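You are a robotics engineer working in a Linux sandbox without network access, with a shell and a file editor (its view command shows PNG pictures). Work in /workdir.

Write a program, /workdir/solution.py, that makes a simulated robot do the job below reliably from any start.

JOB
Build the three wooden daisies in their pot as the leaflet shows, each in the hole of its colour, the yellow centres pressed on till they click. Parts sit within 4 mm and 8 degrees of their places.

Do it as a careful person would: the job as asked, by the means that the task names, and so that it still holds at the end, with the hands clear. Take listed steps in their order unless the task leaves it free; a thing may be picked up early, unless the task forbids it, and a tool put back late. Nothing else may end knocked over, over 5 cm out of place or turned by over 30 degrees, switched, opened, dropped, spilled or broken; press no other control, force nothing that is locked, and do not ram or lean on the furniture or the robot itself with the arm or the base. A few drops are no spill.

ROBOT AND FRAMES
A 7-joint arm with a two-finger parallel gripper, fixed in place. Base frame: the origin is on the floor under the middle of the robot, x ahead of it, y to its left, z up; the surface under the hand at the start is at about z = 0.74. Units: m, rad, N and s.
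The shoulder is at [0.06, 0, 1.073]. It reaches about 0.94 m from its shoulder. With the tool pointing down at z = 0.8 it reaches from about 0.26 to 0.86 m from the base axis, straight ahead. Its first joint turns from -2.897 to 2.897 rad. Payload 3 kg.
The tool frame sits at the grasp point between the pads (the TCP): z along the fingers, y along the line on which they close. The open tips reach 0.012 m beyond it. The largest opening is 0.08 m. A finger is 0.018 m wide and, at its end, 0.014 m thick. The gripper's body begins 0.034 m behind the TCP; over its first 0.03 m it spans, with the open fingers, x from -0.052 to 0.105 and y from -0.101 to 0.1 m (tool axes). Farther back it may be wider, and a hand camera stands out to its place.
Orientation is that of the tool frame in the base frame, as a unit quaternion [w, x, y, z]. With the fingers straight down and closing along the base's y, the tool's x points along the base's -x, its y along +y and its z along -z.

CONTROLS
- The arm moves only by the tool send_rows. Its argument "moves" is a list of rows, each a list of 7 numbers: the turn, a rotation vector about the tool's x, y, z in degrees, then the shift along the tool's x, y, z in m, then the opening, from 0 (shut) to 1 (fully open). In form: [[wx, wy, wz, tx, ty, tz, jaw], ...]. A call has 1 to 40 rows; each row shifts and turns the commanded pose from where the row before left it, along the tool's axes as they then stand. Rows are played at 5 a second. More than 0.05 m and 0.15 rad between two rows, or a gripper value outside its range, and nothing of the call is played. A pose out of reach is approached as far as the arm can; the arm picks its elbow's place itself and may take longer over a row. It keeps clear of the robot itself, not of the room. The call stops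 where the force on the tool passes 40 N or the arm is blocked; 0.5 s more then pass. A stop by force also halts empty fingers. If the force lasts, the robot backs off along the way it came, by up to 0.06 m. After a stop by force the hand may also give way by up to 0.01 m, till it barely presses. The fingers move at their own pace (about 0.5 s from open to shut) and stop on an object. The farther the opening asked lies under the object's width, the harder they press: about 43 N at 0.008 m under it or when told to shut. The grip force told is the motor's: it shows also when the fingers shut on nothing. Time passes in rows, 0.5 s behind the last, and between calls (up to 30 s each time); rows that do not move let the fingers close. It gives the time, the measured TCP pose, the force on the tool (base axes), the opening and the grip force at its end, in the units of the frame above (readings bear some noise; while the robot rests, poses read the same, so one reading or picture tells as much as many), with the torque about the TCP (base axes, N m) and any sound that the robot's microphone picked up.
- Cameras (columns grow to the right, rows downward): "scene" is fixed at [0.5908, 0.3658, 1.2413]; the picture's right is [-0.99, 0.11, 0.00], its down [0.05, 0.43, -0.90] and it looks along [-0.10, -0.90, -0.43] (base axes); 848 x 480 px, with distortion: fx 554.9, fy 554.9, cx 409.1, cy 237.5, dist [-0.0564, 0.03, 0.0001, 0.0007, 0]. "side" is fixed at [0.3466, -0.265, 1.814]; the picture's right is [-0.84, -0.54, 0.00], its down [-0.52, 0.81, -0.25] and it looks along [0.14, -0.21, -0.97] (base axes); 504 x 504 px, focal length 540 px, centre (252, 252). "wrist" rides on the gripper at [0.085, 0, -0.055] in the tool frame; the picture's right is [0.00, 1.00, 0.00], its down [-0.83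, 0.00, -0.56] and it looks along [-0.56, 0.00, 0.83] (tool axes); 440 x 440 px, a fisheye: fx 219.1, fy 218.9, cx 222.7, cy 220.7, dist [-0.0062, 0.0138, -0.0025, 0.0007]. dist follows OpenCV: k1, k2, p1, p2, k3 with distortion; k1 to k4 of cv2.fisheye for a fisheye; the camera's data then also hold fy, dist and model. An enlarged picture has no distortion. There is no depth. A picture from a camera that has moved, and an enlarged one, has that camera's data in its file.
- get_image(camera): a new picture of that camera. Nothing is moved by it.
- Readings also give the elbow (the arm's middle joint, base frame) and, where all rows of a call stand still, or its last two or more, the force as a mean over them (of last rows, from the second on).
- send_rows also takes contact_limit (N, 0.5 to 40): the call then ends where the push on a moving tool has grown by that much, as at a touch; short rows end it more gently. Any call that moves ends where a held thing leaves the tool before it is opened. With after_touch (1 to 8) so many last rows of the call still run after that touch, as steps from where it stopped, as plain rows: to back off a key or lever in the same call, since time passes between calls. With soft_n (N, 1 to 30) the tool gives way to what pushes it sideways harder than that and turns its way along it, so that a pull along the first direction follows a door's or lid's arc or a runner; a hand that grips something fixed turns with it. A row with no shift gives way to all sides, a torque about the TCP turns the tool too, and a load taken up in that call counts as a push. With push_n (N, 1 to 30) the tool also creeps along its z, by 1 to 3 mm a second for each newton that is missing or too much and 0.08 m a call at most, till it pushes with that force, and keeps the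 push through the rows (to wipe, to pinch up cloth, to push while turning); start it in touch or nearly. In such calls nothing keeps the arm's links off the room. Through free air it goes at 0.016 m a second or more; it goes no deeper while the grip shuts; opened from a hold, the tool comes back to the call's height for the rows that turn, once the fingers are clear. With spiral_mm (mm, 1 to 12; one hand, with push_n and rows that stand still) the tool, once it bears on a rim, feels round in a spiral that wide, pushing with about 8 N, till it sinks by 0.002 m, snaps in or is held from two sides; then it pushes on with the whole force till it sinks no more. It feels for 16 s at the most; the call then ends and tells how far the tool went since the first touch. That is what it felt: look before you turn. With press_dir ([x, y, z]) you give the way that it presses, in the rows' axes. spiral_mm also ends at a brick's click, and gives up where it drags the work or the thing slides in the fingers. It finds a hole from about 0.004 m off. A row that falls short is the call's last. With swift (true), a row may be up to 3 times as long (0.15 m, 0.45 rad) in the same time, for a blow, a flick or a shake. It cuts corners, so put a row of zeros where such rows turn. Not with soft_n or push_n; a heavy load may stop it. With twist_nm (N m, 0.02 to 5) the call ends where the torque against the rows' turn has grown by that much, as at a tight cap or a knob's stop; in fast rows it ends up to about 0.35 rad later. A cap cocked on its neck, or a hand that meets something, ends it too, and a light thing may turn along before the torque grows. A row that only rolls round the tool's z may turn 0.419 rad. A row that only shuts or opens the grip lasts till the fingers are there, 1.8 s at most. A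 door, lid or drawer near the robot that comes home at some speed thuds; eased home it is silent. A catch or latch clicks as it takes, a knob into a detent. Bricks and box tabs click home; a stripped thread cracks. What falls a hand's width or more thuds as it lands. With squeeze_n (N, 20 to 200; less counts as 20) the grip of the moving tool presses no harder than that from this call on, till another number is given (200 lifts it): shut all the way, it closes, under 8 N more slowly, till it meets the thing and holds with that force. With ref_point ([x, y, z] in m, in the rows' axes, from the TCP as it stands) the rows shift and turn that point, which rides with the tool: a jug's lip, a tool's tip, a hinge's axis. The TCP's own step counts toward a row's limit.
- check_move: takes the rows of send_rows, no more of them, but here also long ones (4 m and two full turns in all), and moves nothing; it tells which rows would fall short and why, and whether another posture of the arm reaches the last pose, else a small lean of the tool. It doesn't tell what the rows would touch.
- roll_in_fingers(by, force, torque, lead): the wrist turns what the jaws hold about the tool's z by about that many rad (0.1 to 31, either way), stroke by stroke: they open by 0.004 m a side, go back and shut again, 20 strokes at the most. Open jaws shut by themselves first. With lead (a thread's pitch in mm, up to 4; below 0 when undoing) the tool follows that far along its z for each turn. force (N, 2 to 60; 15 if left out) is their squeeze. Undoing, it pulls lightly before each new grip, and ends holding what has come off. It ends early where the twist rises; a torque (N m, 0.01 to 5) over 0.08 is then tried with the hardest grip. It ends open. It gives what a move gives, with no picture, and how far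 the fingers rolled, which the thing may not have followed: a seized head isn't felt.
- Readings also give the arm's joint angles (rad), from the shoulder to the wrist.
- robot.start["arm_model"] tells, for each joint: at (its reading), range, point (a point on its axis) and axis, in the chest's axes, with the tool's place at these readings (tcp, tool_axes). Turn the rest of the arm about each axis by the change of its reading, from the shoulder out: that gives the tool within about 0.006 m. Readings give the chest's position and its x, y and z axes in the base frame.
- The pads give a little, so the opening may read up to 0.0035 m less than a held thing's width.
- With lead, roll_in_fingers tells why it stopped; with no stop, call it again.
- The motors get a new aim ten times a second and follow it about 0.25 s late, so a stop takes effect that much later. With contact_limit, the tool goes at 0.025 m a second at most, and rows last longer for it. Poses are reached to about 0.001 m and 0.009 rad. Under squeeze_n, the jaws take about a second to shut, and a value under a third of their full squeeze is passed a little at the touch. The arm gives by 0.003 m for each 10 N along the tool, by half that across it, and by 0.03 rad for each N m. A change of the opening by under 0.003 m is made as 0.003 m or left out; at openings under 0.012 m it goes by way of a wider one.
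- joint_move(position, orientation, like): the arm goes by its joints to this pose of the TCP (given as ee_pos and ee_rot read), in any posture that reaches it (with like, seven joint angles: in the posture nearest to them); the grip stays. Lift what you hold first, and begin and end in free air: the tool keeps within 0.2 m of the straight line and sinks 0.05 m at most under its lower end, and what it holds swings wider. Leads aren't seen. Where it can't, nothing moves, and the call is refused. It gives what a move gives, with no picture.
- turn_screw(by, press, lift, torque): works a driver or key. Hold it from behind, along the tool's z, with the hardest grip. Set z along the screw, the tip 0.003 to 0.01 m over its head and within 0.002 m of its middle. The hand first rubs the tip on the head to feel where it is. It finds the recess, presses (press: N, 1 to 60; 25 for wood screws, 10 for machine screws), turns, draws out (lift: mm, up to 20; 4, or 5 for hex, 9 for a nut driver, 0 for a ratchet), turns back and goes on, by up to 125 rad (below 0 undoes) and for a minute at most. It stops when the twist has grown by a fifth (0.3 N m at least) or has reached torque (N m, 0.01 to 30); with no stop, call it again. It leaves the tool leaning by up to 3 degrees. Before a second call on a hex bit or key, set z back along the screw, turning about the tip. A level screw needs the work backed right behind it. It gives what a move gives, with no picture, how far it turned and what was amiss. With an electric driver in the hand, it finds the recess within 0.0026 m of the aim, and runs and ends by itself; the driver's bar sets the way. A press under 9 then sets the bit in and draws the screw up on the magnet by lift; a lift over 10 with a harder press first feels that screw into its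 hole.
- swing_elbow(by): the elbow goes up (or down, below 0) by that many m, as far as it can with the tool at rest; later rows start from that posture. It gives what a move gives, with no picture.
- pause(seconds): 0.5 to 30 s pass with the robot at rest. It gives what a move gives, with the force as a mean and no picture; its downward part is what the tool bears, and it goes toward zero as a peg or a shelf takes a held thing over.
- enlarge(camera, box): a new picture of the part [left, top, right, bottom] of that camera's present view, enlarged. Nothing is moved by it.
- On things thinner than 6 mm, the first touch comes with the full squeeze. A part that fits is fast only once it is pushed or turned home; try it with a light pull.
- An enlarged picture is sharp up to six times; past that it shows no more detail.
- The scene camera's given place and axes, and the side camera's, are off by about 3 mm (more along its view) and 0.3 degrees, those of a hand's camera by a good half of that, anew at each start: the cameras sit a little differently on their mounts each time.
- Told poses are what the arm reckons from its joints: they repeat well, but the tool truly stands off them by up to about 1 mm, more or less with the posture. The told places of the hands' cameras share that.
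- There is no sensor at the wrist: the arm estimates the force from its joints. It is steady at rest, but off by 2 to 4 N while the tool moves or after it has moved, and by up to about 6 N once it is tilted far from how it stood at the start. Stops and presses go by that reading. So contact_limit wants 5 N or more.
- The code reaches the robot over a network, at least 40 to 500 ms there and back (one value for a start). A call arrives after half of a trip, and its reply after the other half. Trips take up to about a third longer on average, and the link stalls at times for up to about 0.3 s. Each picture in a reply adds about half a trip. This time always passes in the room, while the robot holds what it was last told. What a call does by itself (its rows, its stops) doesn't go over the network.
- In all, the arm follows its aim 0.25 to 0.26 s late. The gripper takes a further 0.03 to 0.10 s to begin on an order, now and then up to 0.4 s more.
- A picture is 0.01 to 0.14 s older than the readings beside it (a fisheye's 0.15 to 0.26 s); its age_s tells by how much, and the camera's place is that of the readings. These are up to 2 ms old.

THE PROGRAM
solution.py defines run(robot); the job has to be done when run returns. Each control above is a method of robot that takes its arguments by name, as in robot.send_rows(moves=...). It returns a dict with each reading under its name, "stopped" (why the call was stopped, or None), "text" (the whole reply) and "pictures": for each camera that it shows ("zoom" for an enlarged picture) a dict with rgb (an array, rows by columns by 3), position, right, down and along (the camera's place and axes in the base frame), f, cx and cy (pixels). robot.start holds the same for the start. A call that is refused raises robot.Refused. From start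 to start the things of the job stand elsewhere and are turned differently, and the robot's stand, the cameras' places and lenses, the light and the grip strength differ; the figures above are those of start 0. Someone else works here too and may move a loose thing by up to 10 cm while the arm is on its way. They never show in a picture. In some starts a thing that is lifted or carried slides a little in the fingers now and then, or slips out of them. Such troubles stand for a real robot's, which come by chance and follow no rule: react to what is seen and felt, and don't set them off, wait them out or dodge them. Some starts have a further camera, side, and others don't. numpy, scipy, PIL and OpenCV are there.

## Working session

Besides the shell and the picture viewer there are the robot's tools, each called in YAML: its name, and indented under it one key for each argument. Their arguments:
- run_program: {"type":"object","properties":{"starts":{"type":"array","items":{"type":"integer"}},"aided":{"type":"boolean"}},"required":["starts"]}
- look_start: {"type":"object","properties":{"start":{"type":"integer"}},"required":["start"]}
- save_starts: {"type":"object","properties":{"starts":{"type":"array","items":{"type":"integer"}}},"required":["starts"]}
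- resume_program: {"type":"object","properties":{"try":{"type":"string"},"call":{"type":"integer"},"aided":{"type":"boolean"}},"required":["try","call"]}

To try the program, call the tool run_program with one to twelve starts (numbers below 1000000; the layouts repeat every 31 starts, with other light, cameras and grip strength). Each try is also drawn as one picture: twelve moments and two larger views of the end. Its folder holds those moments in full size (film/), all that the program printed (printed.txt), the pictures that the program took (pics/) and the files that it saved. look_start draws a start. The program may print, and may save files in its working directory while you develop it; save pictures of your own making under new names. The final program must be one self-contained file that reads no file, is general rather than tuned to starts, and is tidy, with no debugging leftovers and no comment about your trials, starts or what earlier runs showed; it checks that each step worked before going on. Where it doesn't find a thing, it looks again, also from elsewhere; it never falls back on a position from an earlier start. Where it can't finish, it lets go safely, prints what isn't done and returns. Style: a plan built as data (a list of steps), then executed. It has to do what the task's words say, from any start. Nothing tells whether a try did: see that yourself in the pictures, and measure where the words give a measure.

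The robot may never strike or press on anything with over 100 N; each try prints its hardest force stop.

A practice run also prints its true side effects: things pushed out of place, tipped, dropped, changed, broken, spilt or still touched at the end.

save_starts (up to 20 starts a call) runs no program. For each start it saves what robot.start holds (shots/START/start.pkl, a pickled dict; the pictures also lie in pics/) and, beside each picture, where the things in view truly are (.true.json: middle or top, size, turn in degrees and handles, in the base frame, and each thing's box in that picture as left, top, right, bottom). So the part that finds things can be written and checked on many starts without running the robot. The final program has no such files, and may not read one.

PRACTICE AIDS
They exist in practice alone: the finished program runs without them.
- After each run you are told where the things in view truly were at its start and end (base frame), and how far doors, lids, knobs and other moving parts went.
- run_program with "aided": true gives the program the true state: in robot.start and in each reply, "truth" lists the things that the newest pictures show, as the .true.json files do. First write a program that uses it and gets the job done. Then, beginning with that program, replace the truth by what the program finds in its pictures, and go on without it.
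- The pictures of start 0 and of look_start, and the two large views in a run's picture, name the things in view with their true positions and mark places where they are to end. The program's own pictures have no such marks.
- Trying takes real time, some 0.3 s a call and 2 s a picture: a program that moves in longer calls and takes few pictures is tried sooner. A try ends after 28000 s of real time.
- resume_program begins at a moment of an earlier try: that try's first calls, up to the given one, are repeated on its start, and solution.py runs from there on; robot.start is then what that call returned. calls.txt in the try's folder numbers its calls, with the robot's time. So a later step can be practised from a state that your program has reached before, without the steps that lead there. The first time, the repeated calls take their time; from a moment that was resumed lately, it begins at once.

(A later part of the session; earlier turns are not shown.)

```bash
cd /workdir && ls && wc -l dev/*.py && cat dev/build.sh && cat dev/p6_job.py
```

```text
dev
dev_v1
dev_v2
dev_v3
dev_v4
ed.py
lg.sh
mont.py
mt.py
pics
runs
shots
solution.py
start0
t_ch.py
t_hold.py
t_hold2.py
t_hold3.py
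t_id.py
t_leaf.py
t_miss.py
t_nudge.py
t_sl.py
tab.py
    88 dev/base.py
   109 dev/dbg.py
    24 dev/e1.py
    19 dev/e2.py
    30 dev/e3.py
    16 dev/e4.py
    25 dev/e5.py
    15 dev/e6.py
    19 dev/e7.py
     9 dev/e8.py
    31 dev/lib.py
    25 dev/opt.py
   355 dev/p1_geom.py
   221 dev/p2_vision.py
   278 dev/p3_plan.py
   359 dev/p4_robot.py
   182 dev/p5_look.py
   649 dev/p6_job.py
     7 dev/reg.py
    35 dev/sab.py
    22 dev/t1.py
    16 dev/t2.py
     7 dev/t3.py
    15 dev/vis.py
  2556 total
#!/bin/bash
# usage: dev/build.sh [dbg] [extra file]
cd /workdir; cat dev/p[0-9]*.py $2 > solution.py; [ "$1" = dbg ] && cat dev/reg.py dev/dbg.py >> solution.py; python3 -c "import ast;ast.parse(open('solution.py').read())"; wc -l solution.py


# ---------------------------------------------------------------- building

DETOUR_COST = 6.0
STEEPEST_PLACING = 100 * DEG
RELEASE_PLAY = 4 * MM
CENTRE_FREE_DEPTH = 7 * MM
NUDGES = sorted((1.2 * MM * np.array([i + j % 2 / 2, 0.87 * j]) for i in range(-5, 6) for j in range(-2, 3)),
                key=lambda nudge: np.hypot(nudge[0] / 1.6, nudge[1]))[:25]
PRESS_FORCES = (19, 25, 31)
GIVE = 0.56 * MM        # of the arm, for each newton that it presses down with
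SWERVE = 0.25           # of the tool away from the robot, as a share of that
PLUMB_WITHIN = 2.4 * MM
LEAVES_WITHIN = 5 * DEG
LONGEST_PUSH = 35 * DEG


@dataclass(eq=False)
class Choice:
    """A part and a grasp; on a detour the part is first set down, to be taken anew."""
    cost: float
    part: Part
    grasp: Grasp
    detour: bool


def hover_height(part, tool):
    """How far over a pose the fingertips are clear of a part."""
    return max(apply(part.pose, part.kind.corners)[:, 2].max() - tool[2, 3] + 26 * MM, 30 * MM)


def travel_on_stem(kind, hold, scene, daisy):
    """Heights of a part's foot over its seat: where it meets its mate, where it enters
    the close fit, and where the fingers let go of it."""
    if kind.is_stem:
        return HOLE_DEPTH, HOLE_DEPTH, 0.0
    stem = scene.stack(daisy)[0]
    seat = apply(inverse(stem.pose), scene.seat(kind, daisy)[:3, 3])[2]
    top = stem.kind.height - seat
    if kind.name == 'leaf sleeve':
        return top, stem.kind.neck - seat, top - inverse(hold)[2, 3] - 28 * MM
    return top, top, top - CENTRE_FREE_DEPTH if kind.name == 'yellow centre' else 0.0


class Builder(Lookout):
    """Picks parts up and builds them in."""

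    setbacks = 0    # mishaps since the load was picked up

    # choosing

    def placings(self, kind, grip, hold, daisy, scene):
        """The turns on its seat in which a part that is held so can be built in, with their costs."""
        room, seat = Room(scene.solids()), scene.seat(kind, daisy)
        meet, _, release = travel_on_stem(kind, hold, scene, daisy)
        found = []
        for spin in kind.spins() if hold[2, 2] < -np.cos(STEEPEST_PLACING) else ():
            tool = seat @ upright(max(release, 2 * MM) * UP, spin) @ inverse(hold)
            cost = awkwardness(self.hand.chain, room, tool, grip.width + 2 * RELEASE_PLAY,
                               max(meet - release + 20 * MM, 45 * MM))
            found += [] if cost is None else [(cost, spin)]
        return sorted(found)

    def free_spots(self, kind, near, scene):
        """The places along the front of the board with the most room round them."""
        room = Room(scene.screens())
        spots = [apply(scene.board, (x, y, 0)) for x in np.arange(-0.34, 0.35, 0.04)
                 for y in (-0.125, -0.085)]
        free = [room.gaps((spot + 10 * MM * UP)[None], 0.0, 0.1).min() for spot in spots]
        order = np.argsort([0.05 * np.linalg.norm(spot - near) - gap for spot, gap in zip(spots, free)])
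        return [spots[i] for i in order[:5] if free[i] > min(kind.radius, 35 * MM) + 25 * MM]

    def best_setting_down(self, kind, grip, hold, near, scene):
        """The cost of setting a held part on a free spot, its pose as it is let go and its pose
        at rest; or None.  A part that cannot be stood up is laid with its top toward the robot."""
        chain, room, things = self.hand.chain, Room(scene.solids()), Room(scene.screens())
        spots = self.free_spots(kind, near, scene)

        def laid(spot, heading, angle, gap):
            axes = turn(heading * UP) @ turn(hold[1, :3] * angle * DEG)
            height = gap - (kind.corners @ axes[2]).min()
            return pose(spot - axes @ kind.middle * [1, 1, 0] + height * UP, axes)

        for gap, (lean, tips), spot in itertools.product((0.8 * MM, 4 * MM), kind.rests.items(), spots):
            found = []
            for side, tip, heading in itertools.product({lean, -lean}, {*tips, *np.negative(tips)},
                                                        np.arange(0, 360, 30) * DEG):
                T = laid(spot, heading, side + tip, gap)
                tool = T @ inverse(hold)
                if (tool[2, 2] < -np.cos(STEEPEST_LEAN + 6 * DEG)
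                        and things.gaps(apply(T, kind.skin), 12 * MM).min() > 0):
                    cost = awkwardness(chain, room, tool, grip.width + 2 * RELEASE_PLAY, 0.04)
                    if cost is not None:
                        cost += (tip / 25) ** 2 + lean / 30 * (2 + T[:3, 2] @ unit(spot - chain.shoulder))
                        found.append((cost, T, laid(spot, heading, side, 0.0)))
            if found:
                return min(found, key=lambda entry: entry[0])
        return None

    def approach_cost(self, part, scene):
        """A function that tells what it costs to come down to a grasp, or None if that can't be done."""
        others, itself = Room(scene.solids([part])), Room([(p, part.pose) for p in part.kind.bulk])

        def cost(grasp):
            tool = part.pose @ inverse(grasp.hold)
            if itself.gaps(apply(tool, PALM_SKIN), 2 * MM).min() <= 0:
                return None
            return awkwardness(self.hand.chain, others, tool, grasp.opening, hover_height(part, tool))
        return functools.cache(cost)

    def choices(self, part, daisy):
        """The ways to get a part to a daisy, or without a daisy to a free spot; the best first."""
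        kind, scene, found, ends = part.kind, self.scene, [], {}
        rest = replace(scene, parts=[other for other in scene.parts if other is not part])
        approach = self.approach_cost(part, scene)
        options = [(grasp.cost + (DETOUR_COST if detour else ((grasp.tilt / DEG + 4) / 35) ** 2), grasp, detour)
                   for grasp in grasps(part, scene) for detour in {True, daisy is None}]
        for cost, grasp, detour in sorted(options, key=lambda option: option[0]):
            worthwhile = found[3].cost - 0.5 if len(found) > 3 else np.inf
            if cost > worthwhile or approach(grasp) is None or cost + approach(grasp) > worthwhile:
                continue
            skew = wrap(bearing(grasp.hold[1, :2]), np.pi) if kind.order == 2 else 0
            key = detour, grasp.grip, *np.round([grasp.tilt, skew, 200 * grasp.hold[2, 3]], 1)
            if key not in ends and detour:
                ends[key] = self.best_setting_down(kind, grasp.grip, grasp.hold, part.middle(), rest)
            elif key not in ends:
                ends[key] = min(self.placings(kind, grasp.grip, grasp.hold, daisy, rest), default=None)
            if ends[key] is not None:
                found.append(Choice(cost + approach(grasp) + ends[key][0], part, grasp, detour))
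                found.sort(key=lambda choice: choice.cost)
        return found

    # picking up and setting down

    def come_over(self, choices):
        """Bring the open fingers over the first choice that has a clear way, and give that."""
        hand = self.hand
        hand.lift_elbow()
        for choice in choices[:8]:
            tool = choice.part.pose @ inverse(choice.grasp.hold)
            hand.grip(choice.grasp.opening)
            legs = self.way_to(shifted(tool, hover_height(choice.part, tool) * UP))
            if legs:
                hand.go(legs)
                return choice
        return None

    def forget(self, part):
        self.scene.parts.remove(part)
        self.last_seen = part.middle()

    def look_again(self, part):
        """Measure a loose part from close by; it may have been moved since it was seen."""
        scene, kind = self.scene, part.kind
        view = self.hand.close_up(part.middle(), kind.radius + 8 * MM)
        screens = scene.screens([part])
        if kind.is_stem and lean_of(part.pose) < 10 * DEG:
            T, score = fit(kind, part.pose, [view], (1, 1, 0.5, 0.6, 0.6, 0), 3 * MM, screens,
                           pivot=np.zeros(3))
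        else:
            T, score = refit(kind, part.pose, [view], scene, screens)
        if score < 0.3 or np.linalg.norm(apply(T, kind.middle) - part.middle()) > 6 * MM:
            self.forget(part)
            raise Mishap(f'the {kind.name} is not where it was')
        part.pose = T

    def check_place(self, part):
        """Make sure that a part and its neighbours lie as they did when the grasp was chosen."""
        scene, before = self.scene, part.pose
        self.look_again(part)
        known = list(scene.parts)
        self.search([None], part.middle(), 0.1)
        if scene.parts != known:
            raise Mishap(f'things have moved near the {part.kind.name}')
        if (before[:3, 2] @ part.pose[:3, 2] < np.cos(6 * DEG)
                or abs(apply(before, part.kind.middle)[2] - part.middle()[2]) > 3 * MM):
            raise Mishap(f'the {part.kind.name} lies otherwise than it seemed')

    def pick(self, choice):
        hand, part, kind, grasp = self.hand, choice.part, choice.part.kind, choice.grasp
        self.check_place(part)
        tool = part.pose @ inverse(grasp.hold)
        stopped = hand.feel(shifted(tool, 4 * MM * UP), stride=5 * MM)
        if not stopped:
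            hand.settle(shifted(tool, 4 * MM * UP), PAD_Z * UP, 0.5 * MM)
            stopped = hand.feel(tool)
        self.forget(part)
        if stopped and hand.tool[2, 3] > tool[2, 3] + 2.5 * MM:
            raise Mishap(f'the fingers touched something over the {kind.name}')
        hand.grip(0.0)
        hold = inverse(hand.tool) @ part.pose
        self.load, self.grip, self.setbacks = kind, grasp.grip, 0
        self.hold = shifted(hold, -apply(hold, grasp.grip.middle) * [0, 1, 0])
        if not self.holding():
            raise Mishap(f'the fingers did not close on the {kind.name}')
        stopped = hand.shift(32 * MM * UP, stride=6 * MM)
        if stopped:
            raise Mishap(f'lifting the {kind.name}: {stopped}')
        self.measure_hold()

    def holding(self):
        return max(self.grip.width - 4.5 * MM, 3 * MM) < self.hand.opening < self.grip.width + 3 * MM

    def measure_hold(self):
        """Find the held part in the fingers; tells whether it has slid or turned much."""
        hand, kind, before = self.hand, self.load, self.hold
        if not self.holding():
            raise Mishap(f'the {kind.name} has left the fingers')
        view = hand.close_up(apply(hand.tool @ before, kind.middle), 0.9 * kind.radius + 12 * MM)
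        pads, down = pose(PAD_Z * UP), -hand.tool[2, :3] * [1, 0, 1]
        pivot = apply(inverse(before), PAD_Z * UP)
        blind = kind.is_stem and view.hidden(apply(view.tool, before[None, :3, 3]), ())[0]

        def search(slides, tips, spins, leeway):
            if blind:   # a stem's tip in the fingers shows only by its foot
                tips, leeway = (0,), (1.5, 1, 0.5, 1, 0.1, 1)
            holds = [shifted(before, slide * MM * down) for slide in slides]
            guesses = [pads @ pose(axes=turn([0, tip * DEG, 0])) @ inverse(pads) @ T
                       for T in holds for tip in tips]
            guesses += [T @ upright((0, 0, 0), spin * DEG) for T in holds for spin in spins]
            return best_fit(kind, guesses, [view], leeway, 2.5 * MM, held=True, pivot=pivot)

        hold, score = search(
            (0, 3, 6.5), (0, -9, 9) if kind.order else (0, -3, 3) if kind.is_stem else (0,),
            (-30, -20, -10, 10, 20, 30) if len(self.grip.spins) > 1 else (),
            (1.2, 1.2, 1.2, 1, 3, 3) if kind.order else (0.7, 1, 1.5, 1, 0.5, 1))
        if score < 0.5:
            wider = search(range(-4, 50 if kind.is_stem else 18, 4), range(-35, 36, 7), (),
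                           (1.2, 1.2, 2.5, 1, 4, 2))
            hold, score = wider if wider[1] > score + 0.1 else (hold, score)
        if score < 0.22:
            raise Mishap(f'the {kind.name} does not show in the fingers')
        self.hold = hold
        return (np.linalg.norm(apply(hold, pivot) - apply(before, pivot)) > 5 * MM
                or np.linalg.norm(turn_between(before, hold)) > 6 * DEG)

    def let_go(self, around=()):
        """Open the fingers and draw them up, clear of the load and of the parts around."""
        hand, part, self.load = self.hand, Part(self.load, self.hand.tool @ self.hold), None
        self.last_seen = part.middle()
        hand.grip(min(self.grip.width + 2 * RELEASE_PLAY, FULL_OPENING))
        hand.shift(max(hover_height(other, hand.tool) for other in (part, *around)) * UP, stride=8 * MM)

    def set_down(self):
        """Put the held part on a free spot of the board."""
        hand, scene, kind = self.hand, self.scene, self.load
        best = self.best_setting_down(kind, self.grip, self.hold, hand.tool[:3, 3], scene)
        if best is None:
            raise Mishap(f'there is no free spot for the {kind.name}')
        _, let_go, at_rest = best
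        tool = let_go @ inverse(self.hold)
        self.travel(shifted(tool, 20 * MM * UP))
        hand.feel(tool)
        self.let_go()
        scene.parts.append(Part(kind, at_rest))
        self.look_again(scene.parts[-1])

    def fetch(self, kind, daisy):
        """Take a part of a kind in a grasp that will also do at its daisy."""
        for _ in range(4):
            self.find_missing()
            parts = self.scene.loose(kind)
            choices = [choice for part in parts for choice in self.choices(part, daisy)]
            choice = self.come_over(sorted(choices, key=lambda choice: choice.cost))
            if choice is None:
                for part in parts:
                    self.forget(part)
                raise Mishap(f'no {kind.name} can be ' + ('reached' if parts else 'found'))
            self.pick(choice)
            if not choice.detour:
                return
            self.set_down()
        raise Mishap(f'no grasp of the {kind.name} will do')

    # building in

    def mate(self, kind, daisy):
        """A point of the hole or the stem that the held part goes to."""
        height = travel_on_stem(kind, self.hold, self.scene, daisy)[0] - 12 * MM * (not kind.is_stem)
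        return apply(self.scene.seat(kind, daisy), height * UP)
< truncated lines 336-402 >
...ol)[0] * UP) @ [*nudge, 0])

        def height_of_foot():
            if not self.holding():
                raise Mishap(f'the {kind.name} has left the fingers')
            return (inverse(scene.seat(kind, daisy)) @ hand.tool @ self.hold)[2, 3]

        for spin in np.roll(spins, -self.setbacks) if self.setbacks < 3 + 2 * kind.is_stem else ():
            if self.way_to(tool_at(meet + 16 * MM)):
                break
        else:
            self.set_down()
            raise Mishap(f'the {kind.name} has to be taken another way')
        self.come_to_mate(kind, daisy, tool_at(meet + 16 * MM))
        for mouth in sorted({meet, enter}, reverse=True):
            probe = mouth - min(8 * MM, mouth - release - 1.5 * MM)
            for nudge in NUDGES:
                if not hand.feel(tool_at(mouth + 3.5 * MM, nudge)):
                    hand.settle(tool_at(mouth + 3.5 * MM, nudge), self.hold[:3, 3], 0.3 * MM)
                    hand.feel(tool_at(probe, nudge), stride=2.3 * MM)
                print(f'  nudge {nudge / MM} reached {(height_of_foot() - mouth) / MM:.1f}')
                if height_of_foot() < probe + 2 * MM:
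                    break
                hand.shift((mouth + 6 * MM - height_of_foot()) * UP, stride=4 * MM)
                if mouth == meet:
                    self.measure_hold()
            else:
                raise Mishap(f'the {kind.name} did not go in')
        if not kind.is_stem:
            scene.lean(daisy, scene.stack(daisy)[0].pose[:3, 3] + UP)
        hand.feel(tool_at(release - 1.5 * MM, nudge), stride=3 * MM)
        print(f'  reached {height_of_foot() / MM:.1f} of {release / MM:.1f}')
        self.let_go(scene.stack(daisy))

    def find_on_seat(self, kind, daisy, views, rises=(0.0,)):
        """Whether the views show a part on its seat, which then counts as built in.

        One that shows so much higher is stuck on the stem, and counts as loose.
        """
        scene = self.scene
        seat = scene.seat(kind, daisy)
        if kind.is_stem:
            T, score = fit(kind, seat, views, (0.5, 0.5, 1, 0.7, 0.7, 0), 3 * MM, scene.screens(),
                           pivot=HOLE_DEPTH * UP)
        else:
            spins = np.arange(0, 360 / kind.order, 12) * DEG if kind.order else [0]
            guesses = [seat @ upright(rise * UP, spin) for rise in rises for spin in spins]
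            T, score = best_fit(kind, guesses, views, (1, 1, 2, 1, 1, 6), 4 * MM, scene.screens())
        if score < 0.33:
            return False
        spin, sits = spin_of(T) - spin_of(seat), T[2, 3] < seat[2, 3] + 4 * MM
        scene.parts.append(Part(kind, seat @ upright((0, 0, 0), spin), daisy) if sits else Part(kind, T))
        return sits

    def fell_on_seat(self, kind, daisy):
        """Whether a part that went missing over its seat has ended up on it."""
        hand, scene, views = self.hand, self.scene, []
        seat = scene.seat(kind, daisy)
        if kind.name not in self.scene.missing() or np.linalg.norm((self.last_seen - seat[:3, 3])[:2]) > 0.02:
            return False
        meet = travel_on_stem(kind, np.eye(4), scene, daisy)[0]
        middle = apply(seat, kind.middle + meet / 2 * UP * (not kind.is_stem))
        for side in (-0.7, 0.7):
            if self.look_at(middle, 0.2, side):
                views.append(hand.close_up(middle, kind.radius + meet / 3 + 8 * MM))
        return self.find_on_seat(kind, daisy, views, np.arange(0, meet - 2 * MM, 5 * MM))

    def mount(self, name, daisy):
        kind = KINDS[name]
        if self.load is None:
            if self.last_seen is not None and self.fell_on_seat(kind, daisy):
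                return
            self.fetch(kind, daisy)
        self.thread(daisy)
        middle = apply(self.scene.seat(kind, daisy), kind.middle)
        if not self.find_on_seat(kind, daisy, [self.hand.close_up(middle, kind.radius + 8 * MM)]):
            raise Mishap(f'the {name} does not show on its seat')

    def leaf_pushes(self, sleeve, angle):
        """Arcs on which the shut fingertips push a sleeve round by an angle; the best first."""
        chain, way, found = self.hand.chain, np.sign(angle), []
        room, others = Room(self.scene.solids()), Room(self.scene.solids([sleeve]))
        fingers = Room([(piece, np.eye(4)) for side in (1, -1) for piece in FINGERS[side]])
        for leaf, heading, tilt in itertools.product((0, 180), range(0, 360, 15), range(-30, 31, 15)):
            axes = tool_axes(heading * DEG, tilt * DEG)
            tips = np.array([26, -way * (10 + np.abs(axes[1, :2]) @ [9, 15]), 11]) * MM
            arc = [upright(sleeve.pose[:3, 3], spin_of(sleeve.pose) + (leaf + way * k) * DEG)
                   @ pose(tips - TIP_Z * axes[:, 2], axes) for k in range(40 + int(abs(angle) / DEG))]
            cost = awkwardness(chain, room, arc[0], 0.0, 0.03)
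            if cost is not None:
                touch = next((k for k, T in enumerate(arc[:40]) if fingers.gaps(
                    apply(inverse(T) @ sleeve.pose, sleeve.kind.corners), 0.0).min() < 0), 40)
                arc = arc[:touch + int(abs(angle) / DEG) + 1]
                if touch < 40 and awkwardness(chain, others, arc[-1], 0.0, 0.0) is not None:
                    found.append((cost + abs(tilt) / 60 + touch / 20, arc))
        return [arc for _, arc in sorted(found, key=lambda entry: entry[0])]

    def measure_leaves(self, sleeve):
        kind = sleeve.kind
        self.look_at(sleeve.middle(), 0.2)
        view = self.hand.close_up(sleeve.middle(), kind.radius + 8 * MM)
        guesses = [sleeve.pose @ upright((0, 0, 0), spin * DEG) for spin in range(0, 180, 10)]
        T, _ = best_fit(kind, guesses, [view], (1, 1, 1, 1, 1, 6), 3 * MM, self.scene.screens([sleeve]))
        sleeve.pose = upright(sleeve.pose[:3, 3], spin_of(T))

    def align(self, name, daisy):
        """Push a sleeve round on its stem, if its leaves do not point as the leaflet shows."""
        hand, scene, sleeve = self.hand, self.scene, self.scene.stack(daisy)[1]
        pushed, play = 0.0, 2 * DEG
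        for _ in range(6):
            miss = wrap(spin_of(scene.pot) + LEAF_SPINS[daisy] - spin_of(sleeve.pose), np.pi)
            if abs(miss) < LEAVES_WITHIN:
                return
            left = abs(miss) if miss * pushed > 0 and abs(pushed) < LONGEST_PUSH else 0.0
            play = play + min(0.8 * left, 8 * DEG) if miss * pushed >= 0 else 2 * DEG
            pushed = np.clip(miss, -LONGEST_PUSH, LONGEST_PUSH)
            hand.shut()
            arcs = self.leaf_pushes(sleeve, pushed + np.sign(miss) * play)
            arc = next((arc for arc in arcs[:6] if self.way_to(shifted(arc[0], 30 * MM * UP))), None)
            if arc is None:
                break
            self.travel(shifted(arc[0], 30 * MM * UP))
            if not hand.feel(arc[0]):
                hand.settle(arc[0], TIP_Z * UP, 0.5 * MM)
                if not hand.follow(arc[::-3][::-1] + arc[-1:], contact_limit=TOUCH):
                    hand.follow(arc[:-13:-3])
            hand.shift(30 * MM * UP, stride=6 * MM)
            self.measure_leaves(sleeve)
        print(f'The {name} of the {daisy} daisy may not point as the leaflet shows.')

    def pose_over(self, daisy, depth, opening, liking):
        """The best pose of the tool with its fingertips so deep under the top of a plumb daisy."""
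        scene, found = self.scene, []
        stem, *_, centre = scene.stack(daisy)
        room = Room(scene.solids([centre]))
        tips = np.array([*stem.pose[:2, 3], centre.pose[2, 3] + centre.kind.height - depth])
        for tilt, heading in itertools.product((0, -8, 8), np.arange(0, 360, 15) * DEG):
            axes = tool_axes(heading, tilt * DEG)
            T = pose(tips - TIP_Z * axes[:, 2], axes)
            cost = awkwardness(self.hand.chain, room, T, opening, 0.035)
            found += [] if cost is None else [(cost + abs(tilt) / 20 - liking(T), T)]
        if not found:
            raise Mishap(f'the top of the {daisy} daisy cannot be reached')
        return min(found, key=lambda entry: entry[0])[1]

    def press(self, name, daisy):
        """Press a centre home with the shut fingertips, briskly, and harder each time."""
        hand, scene = self.hand, self.scene
        centres = sum(part.kind.name == name for part in scene.parts if part.daisy)
        tool = self.pose_over(daisy, 1 * MM, 0.0,
                              lambda T: -0.2 * np.linalg.norm(turn_between(hand.tool, T)))
        ready, inward = shifted(tool, 6 * MM * UP), -unit((tool[:3, 3] - hand.chain.shoulder) * [1, 1, 0])
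        hand.shut()
        self.travel(shifted(tool, 20 * MM * UP))
        for force in PRESS_FORCES:
            hand.feel(ready)
            hand.settle(ready, TIP_Z * UP, 0.5 * MM)
            start, depth = hand.aim, force * GIVE + 4 * MM
            hand.follow([shifted(start, -3 * MM * UP)] + straight(
                shifted(start, -3 * MM * UP), depth * (SWERVE * inward - UP), 5 * MM), contact_limit=force)
            hand.follow(straight(hand.aim, start[:3, 3] + 4 * MM * UP - hand.aim[:3, 3], 6 * MM))
            if hand.clicks >= centres:
                hand.clicks = centres
                hand.shift(15 * MM * UP)
                return
        raise Mishap('the centre did not click')

    def off_plumb(self, daisy):
        stem, *_, centre = self.scene.stack(daisy)
        return (centre.middle() - stem.pose[:3, 3]) * [1, 1, 0]

    def straighten(self, daisy):
        """Stand a daisy up that leans in its hole, by closing the fingers round its centre."""
        hand, off = self.hand, self.off_plumb(daisy)
        width = KINDS['yellow centre'].grips[0].width
        tool = self.pose_over(daisy, 11 * MM, width + 18 * MM, lambda T: 6 * abs(T[:3, 1] @ unit(off)))
        hand.grip(width + 18 * MM)
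        self.travel(shifted(tool, 25 * MM * UP))
        if not hand.feel(tool):
            hand.settle(tool, PAD_Z * UP, 0.5 * MM)
            for opening in (width + 8 * MM, width + 4 * MM, width, width + 10 * MM):
                hand.grip(opening)
        hand.shift(25 * MM * UP, stride=6 * MM)
        self.scene.lean(daisy, self.scene.stack(daisy)[0].pose[:3, 3] + UP)

    def inspect(self):
        """Look at the daisies from two sides, and straighten those that lean."""
        hand, scene = self.hand, self.scene
        for within in PLUMB_WITHIN * np.array([1.0, 1.2, 1.4]):
            views = {daisy: [] for daisy in DAISIES}
            for side in (-0.5, 0.5):
                if self.look_at(scene.pot[:3, 3] + 0.1 * UP, 0.17, side):
                    for daisy in DAISIES:
                        views[daisy].append(hand.close_up(scene.stack(daisy)[-2].middle(), 0.035))
            for daisy in DAISIES:
                self.measure_daisy(daisy, views[daisy])
                print(f'  off plumb {daisy} {self.off_plumb(daisy) / MM}')
            leaning = [daisy for daisy in DAISIES if np.linalg.norm(self.off_plumb(daisy)) > within]
            if not leaning:
                return
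            for daisy in leaning:
                self.straighten(daisy)
        raise Mishap('a daisy still leans')

    def make_room(self):
        """Move the parts that could not be taken once the daisies stand."""
        scene = self.scene
        later = replace(scene, parts=[part for part in scene.parts if not part.kind.is_stem])
        for step in PLAN:
            if step.action == 'mount' and not step.part.startswith(('small', 'yellow')):
                kind = KINDS[step.part]
                later.parts.append(Part(kind, later.seat(kind, step.daisy), step.daisy))
        if self.load is not None:
            self.set_down()
        self.find_missing()
        for part in [part for part in scene.loose() if not part.kind.is_stem]:
            if all(cost is None for cost in map(self.approach_cost(part, later), grasps(part, later))):
                choice = self.come_over(self.choices(part, None))
                if choice is not None:
                    self.pick(choice)
                    self.set_down()

    def put_away(self):
        """Get rid of a load: on a free spot, or else as low as it goes where it is."""
        if self.load is not None and self.setbacks < 2:
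            self.set_down()
        elif self.load is not None:
            hand, room = self.hand, Room(self.scene.solids())
            down = itertools.takewhile(
                lambda T: awkwardness(hand.chain, room, T, hand.opening, 0.0) is not None,
                straight(hand.aim, -0.4 * UP, 5 * MM))
            hand.follow(list(down), contact_limit=TOUCH)
            self.let_go()

    def withdraw(self):
        if self.scene.pot is not None and not self.look_at(self.scene.pot[:3, 3], 0.38):
            raise Mishap('there is no clear way up')

    def recover(self):
        """Back off after a mishap, and forget a load that is gone."""
        hand = self.hand
        self.setbacks += 1
        if self.load is not None and not self.holding():
            self.last_seen, self.load = hand.tool[:3, 3], None
            hand.grip(min(hand.opening + 12 * MM, FULL_OPENING))
        if hand.tool[2, 3] < TABLE_Z + 0.25:
            hand.shift(30 * MM * UP, stride=8 * MM)


# ---------------------------------------------------------------- the job

@dataclass(frozen=True)
class Step:
    action: str
    part: str = None
    daisy: str = None

    def __str__(self):
        words = self.action.replace('_', ' ')
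        return f'{words} the {self.part} of the {self.daisy} daisy' if self.part else words


TRIES = 8
DAISIES = ('blue', 'pink', 'white')
PLAN = [
    Step('survey'),
    Step('make_room'),
    *(Step('mount', f'{daisy} stem', daisy) for daisy in DAISIES),
    *(Step(action, 'leaf sleeve', daisy) for daisy in DAISIES for action in ('mount', 'align')),
    *(Step('mount', f'large {daisy} bloom', daisy) for daisy in DAISIES),
    Step('mount', 'small white bloom', 'pink'),
    Step('mount', 'small pink bloom', 'white'),
    *(Step(action, 'yellow centre', daisy) for daisy in DAISIES for action in ('mount', 'press')),
    Step('inspect'),
    Step('withdraw'),
]
GIVING_UP = [Step('put_away'), Step('withdraw')]


def carry_out(builder, step):
    """Try a step until it works; tells whether it did."""
    arguments = (step.part, step.daisy) if step.part else ()
    for _ in range(TRIES):
        try:
            getattr(builder, step.action)(*arguments)
            return True
        except (Mishap, builder.hand.robot.Refused) as mishap:
            print(f'{step}: {mishap}')
            builder.recover()
    return False


def run(robot):
    builder = Builder(robot)
    for done, step in enumerate(PLAN):
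        if not carry_out(builder, step):
            builder.setbacks = 0
            for last_step in GIVING_UP:
                carry_out(builder, last_step)
            print('Not done:', '; '.join(map(str, PLAN[done:])))
            return
    print('The three daisies are built.')
```

```bash
cd /workdir && sed -n 275,345p dev/p6_job.py; cat dev/p5_look.py
```

```text
    # building in

    def mate(self, kind, daisy):
        """A point of the hole or the stem that the held part goes to."""
        height = travel_on_stem(kind, self.hold, self.scene, daisy)[0] - 12 * MM * (not kind.is_stem)
        return apply(self.scene.seat(kind, daisy), height * UP)

    def load_solids(self, tool):
        return [(piece, tool @ self.hold) for piece in self.load.bulk]

    def view_past_load(self, point):
        view = self.hand.close_up(point, 0.032)
        view.hand += self.load_solids(view.tool)
        return view

    def measure_pot(self, views):
        scene = self.scene
        screens = [(piece, T) for piece, T in scene.screens() if piece not in POT.bulk]
        pot, score = fit(POT, scene.pot, views, (2, 2, 0.3, 0, 0, 0.3), 3 * MM, screens)
        if score < 0.3:
            raise Mishap('the hole does not show')
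        scene.pot = pot

    def measure_daisy(self, daisy, views):
        """Find how a stem leans in its hole: by its top bloom, or by itself if it has none."""
        scene = self.scene
        stem, *rest = scene.stack(daisy)
        top = next((part for part in rest[::-1] if part.kind.name.endswith('bloom')), stem)
        plumb, pivot = upright(stem.pose[:3, 3], spin_of(stem.pose)), top.kind.height * UP
        leans = [(0, 0, 0), *circle(1.4 * DEG, 0, 4)]
        guesses = [top.pose] + [plumb @ pose(axes=turn(lean)) @ inverse(stem.pose) @ top.pose
                                for lean in leans]
        leeway = (1.2, 1.2, 0, 0.3, 0.3, 0) if top is stem else (1.5, 1.5, 0.3, 1, 1, 3)
        T, score = best_fit(top.kind, guesses, views, leeway, 2 * MM, scene.screens([top, stem]),
                            pivot=pivot)
        if score < 0.25:
            raise Mishap(f'the {top.kind.name} does not show')
        scene.lean(daisy, apply(T, pivot))

    def come_to_mate(self, kind, daisy, over):
        """Go to a pose over the held part's seat, and measure that from beside and from there."""
        hand, room, mate = self.hand, Room(self.scene.solids()), self.mate(kind, daisy)
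        asides, views = [], []
        for reach, side in itertools.product((0.05, 0.03, 0.075), (90, -90, 135, -135, 45, -45)):
            T = shifted(over, 15 * MM * UP + reach * level(heading_and_lean(over)[0] + side * DEG))
            cost = awkwardness(hand.chain, room, T, hand.opening, 0.0)
            screens = hand_solids(T, hand.opening) + self.load_solids(T)
            if cost is not None and not hidden((T @ hand.mount)[:3, 3], mate[None], screens, -4 * MM)[0]:
                asides.append((cost + 40 * abs(reach - 0.05) + abs(np.cos(side * DEG)), T))
        for _, T in sorted(asides, key=lambda entry: entry[0])[:5]:
            legs = self.way_to(T)
            if legs:
                hand.go(legs)
                views.append(self.view_past_load(mate))
                break
        self.travel(over)
        if self.measure_hold():
            raise Mishap(f'the {kind.name} has slid in the fingers')
        views.append(self.view_past_load(mate))
        if kind.is_stem:
            self.measure_pot(views)
        else:
            self.measure_daisy(daisy, views)

    def thread(self, daisy):
        """Put the held stem into its hole, or the held part on its stem."""
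        hand, scene, kind = self.hand, self.scene, self.load
        spins = [spin for _, spin in self.placings(kind, self.grip, self.hold, daisy, scene)]
        meet, enter, release = travel_on_stem(kind, self.hold, scene, daisy)



# ---------------------------------------------------------------- looking for things

class Lookout:
    """Carries the camera about the table and keeps the scene up to date."""

    def __init__(self, robot):
        self.hand, self.scene = Hand(robot), Scene()
        self.load = None        # the kind of part in the fingers
        self.grip = None        # where they have it
        self.hold = None        # its pose in the tool's frame
        self.last_seen = None   # where a part was last, before it went missing

    def skin(self):
        load = () if self.load is None else apply(self.hold, self.load.skin)
        return hand_skin(max(self.hand.opening, self.hand.jaw), load)

    def way_to(self, goal):
        hand = self.hand
        return route(hand.chain, Room(self.scene.solids()), hand.angles, hand.aim, goal,
                     self.skin(), low=self.load is not None)

    def travel(self, goal):
        legs = self.way_to(goal)
        if legs is None:
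            raise Mishap('there is no clear way')
        self.hand.go(legs)

    def look_at(self, point, distance, side=0.0):
        """Turn the camera on a point, from the robot's side or so far round from there."""
        hand, room = self.hand, Room(self.scene.solids())
        heading = bearing(point - hand.chain.shoulder) + side
        for farther, tilt in itertools.product((0, 0.06, 0.12), (-15, 0, 15)):
            axes = tool_axes(heading, tilt * DEG)
            eye = point - (distance + farther) * axes @ hand.mount[:3, 2]
            goal = pose(eye - axes @ hand.mount[:3, 3], axes)
            cost = awkwardness(hand.chain, room, goal, FULL_OPENING, 0.0)
            legs = self.way_to(goal) if cost is not None and cost < 0.8 else None
            if legs:
                hand.go(legs)
                return True
        return False

    def find_pot(self):
        """Find the pot roughly: from where the hand is, else from other places."""
        hand, start = self.hand, self.hand.tool[:3, 3].copy()
        for sweep in (None, 0.0, 0.5, -0.5, 1.0, -1.0, 1.5, -1.5):
            if sweep is not None:
                point = 0.68 * level(bearing(start) + sweep) + TABLE_Z * UP
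                if not self.look_at(point, 0.45):
                    continue
            overview = hand.overview()
            for guess in pot_guesses(overview)[:5]:
                view = hand.close_up(guess[:3, 3], 0.085)
                T, score = fit(POT, guess, [view], (8, 8, 2, 0, 0, 8), 8 * MM)
                if score > 0.45 and view.enlarged:
                    return T, overview
        raise Mishap('the pot is not to be seen')

    def survey(self):
        """Measure the camera, the pot, the board, the leaflet and the stems; then find the rest."""
        hand, scene = self.hand, self.scene
        hand.grip(FULL_OPENING)
        pot, overview = self.find_pot()
        scene.pot, scene.board = pot, pot @ inverse(POT_ON_BOARD)
        hand.balance = hand.balance * self.white_balance(overview)
        overviews, of_pot, of_seats, measured = [], [], [[] for _ in RACK_SEATS], False
        for x in (0.15, -0.07, -0.3):
            if self.look_at(apply(scene.board, (x, 0.03, 0)), 0.4):
                measured = measured or hand.measure_mount()
                overviews.append(hand.overview())
                of_pot.append(hand.close_up(pot[:3, 3], 0.08))
                for seat, views in zip(RACK_SEATS, of_seats):
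                    if x < 0:
                        views.append(hand.close_up(apply(scene.board, seat + 0.085 * UP), 0.085))
        scene.pot, score = fit(POT, pot, of_pot, (5, 5, 4, 0, 0, 4), 5 * MM)
        if score < 0.35 or not measured:
            raise Mishap('the pot and the fingertips could not be measured')
        guess = scene.pot @ inverse(POT_ON_BOARD)
        scene.board = fit(BOARD, guess, overviews, (3, 3, 0, 0, 0, 1), 6 * MM,
                          [(POT.bulk[0], scene.pot)])[0]
        self.find_stems(of_seats)
        self.find_leaflet(overviews)
        self.search_table()

    def white_balance(self, overview):
        """Gains for red, green and blue that give the board its bluish grey."""
        spots = [(x, y, 0) for x in np.arange(-0.39, 0.4, 0.02) for y in np.arange(-0.15, 0.16, 0.02)]
        points = apply(self.scene.board, spots)
        pixels = overview.project(points)
        pixels = pixels[overview.inside(pixels) & ~overview.hidden(points, self.scene.screens(), -0.005)]
        gains = np.array([0.93, 0.97, 1.1]) / np.median(sample(overview.rgb, pixels[None])[0], 0)
        return gains / gains.mean()

    def find_stems(self, of_seats):
        scene, stems = self.scene, [kind for kind in KINDS.values() if kind.is_stem]
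        scene.parts = []
        fits = [{kind: fit(kind, upright(apply(scene.board, seat)), views,
                           (2, 2, 0.5, 1.5, 1.5, 0), 5 * MM, scene.screens(), pivot=np.zeros(3))
                 for kind in stems} for seat, views in zip(RACK_SEATS, of_seats)]
        order = max(itertools.permutations(stems),
                    key=lambda kinds: sum(found[kind][1] for found, kind in zip(fits, kinds)))
        scene.parts = [Part(kind, found[kind][0]) for found, kind in zip(fits, order)
                       if found[kind][1] > 0.3]

    def find_leaflet(self, overviews):
        scene = self.scene
        fits = [fit(LEAFLET, scene.board @ pose((x, 0.187, -BOARD_THICKNESS)), overviews,
                    (15, 15, 0, 0, 0, 2), 15 * MM, scene.screens(), pivot=np.zeros(3))
                for x in np.arange(-0.15, 0.16, 0.025)]
        scene.leaflet = max(fits, key=lambda entry: entry[1])[0]

    def search_table(self):
        """Look over the whole table, and again from elsewhere while a part is missing."""
        board = self.scene.board
        for distance, side, places in (
                (0.36, 0.0, ((-0.3, -0.03), (0, 0.02), (0.27, 0.04))),
                (0.3, 0.7, ((0.35, 0), (0.1, 0.1), (-0.2, 0.1), (-0.35, -0.1))),
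                (0.3, -0.7, ((-0.4, -0.25), (-0.1, -0.25), (0.3, -0.2), (0.4, 0.1), (0, 0.1),
                             (-0.35, 0.12)))):
            self.search([(apply(board, (x, y, 0)), distance, side) for x, y in places],
                        apply(board, (0, -0.05, 0)), 0.62)
            if not self.scene.missing():
                return

    def search_near(self, point, half=0.26):
        point = np.array([*point[:2], self.scene.board[2, 3]])
        self.search([(point, 0.27, side) for side in (-0.6, 0.6)], point, half)

    def search_pot(self):
        top = self.scene.pot[:3, 3]
        self.search([(top, 0.27, side) for side in (-0.9, 0.0, 0.9)], top, 0.1)

    def find_missing(self):
        """Look for a lost part: where it was last, then on the pot, then all over the table."""
        if self.scene.missing() and self.last_seen is not None:
            self.search_near(self.last_seen)
        if self.scene.missing():
            self.search_pot()
        if self.scene.missing():
            self.search_table()

    def search(self, lookouts, middle, half):
        """Add the parts seen from these lookouts on a level square, and drop those that have left."""
        hand, scene, groups = self.hand, self.scene, []
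        on_pot = middle[2] > scene.board[2, 3] + POT_HEIGHT / 2
        middle = np.array([*middle[:2], scene.board[2, 3] + on_pot * POT_HEIGHT + 8 * MM])
        for lookout in lookouts:
            if lookout and not self.look_at(*lookout):
                continue
            overview = hand.overview()
            scene.parts = [part for part in scene.parts if not self.has_left(part, overview)]
            colours = {KINDS[name].colour for name in self.scene.missing()} | set(() if on_pot else HUES)
            known = [entry for entry in scene.coloured() if not (on_pot and entry[0] in POT.bulk)]
            for patch in patches(overview, sorted(colours), middle, half, scene, known):
                x, y, _ = apply(inverse(scene.board), patch.middle)
                group = next((group for group in groups if group[0].colour == patch.colour and
                              np.linalg.norm(group[0].middle - patch.middle) < 0.022), [])
                if (patch.kinds() and len(group) < 3 and abs(x) < 0.58 and -0.45 < y < 0.33
                        and unit(patch.middle - overview.eye)[2] < -0.55
                        and (scene.on_pot(patch.middle) or not on_pot)):
                    patch.view = hand.close_up(patch.middle, max(0.04, patch.length - 0.02))
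                if patch.view is not None and patch.view.enlarged:
                    groups += [] if group else [group]
                    group.append(patch)
        for group in sorted(groups, key=lambda group: -sum(patch.area for patch in group)):
            if not hidden(group[0].eye, group[0].middle[None], scene.coloured(), 0.0)[0]:
                part = identify(group, scene, scene.screens())
                if part is not None:
                    scene.parts = [other for other in scene.parts if other.daisy or
                                   np.linalg.norm(other.middle() - part.middle()) > 0.012] + [part]

    def has_left(self, part, overview):
        """Whether a loose part ought to show in a view, and nothing of its colour does."""
        if part.daisy or part.kind.colour == 'white':
            return False
        points = apply(part.pose, part.kind.middle + 0.7 * (part.kind.skin - part.kind.middle))
        pixels = overview.project(points)
        shown = overview.inside(pixels, 30) & ~overview.hidden(points, self.scene.screens([part]), -3 * MM)
        return (shown.mean() > 0.7 and np.linalg.norm(part.middle() - overview.eye) < 0.45
                and sample(overview.likeness(part.kind.colour), pixels[None, shown]).mean() < 0.1)
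```

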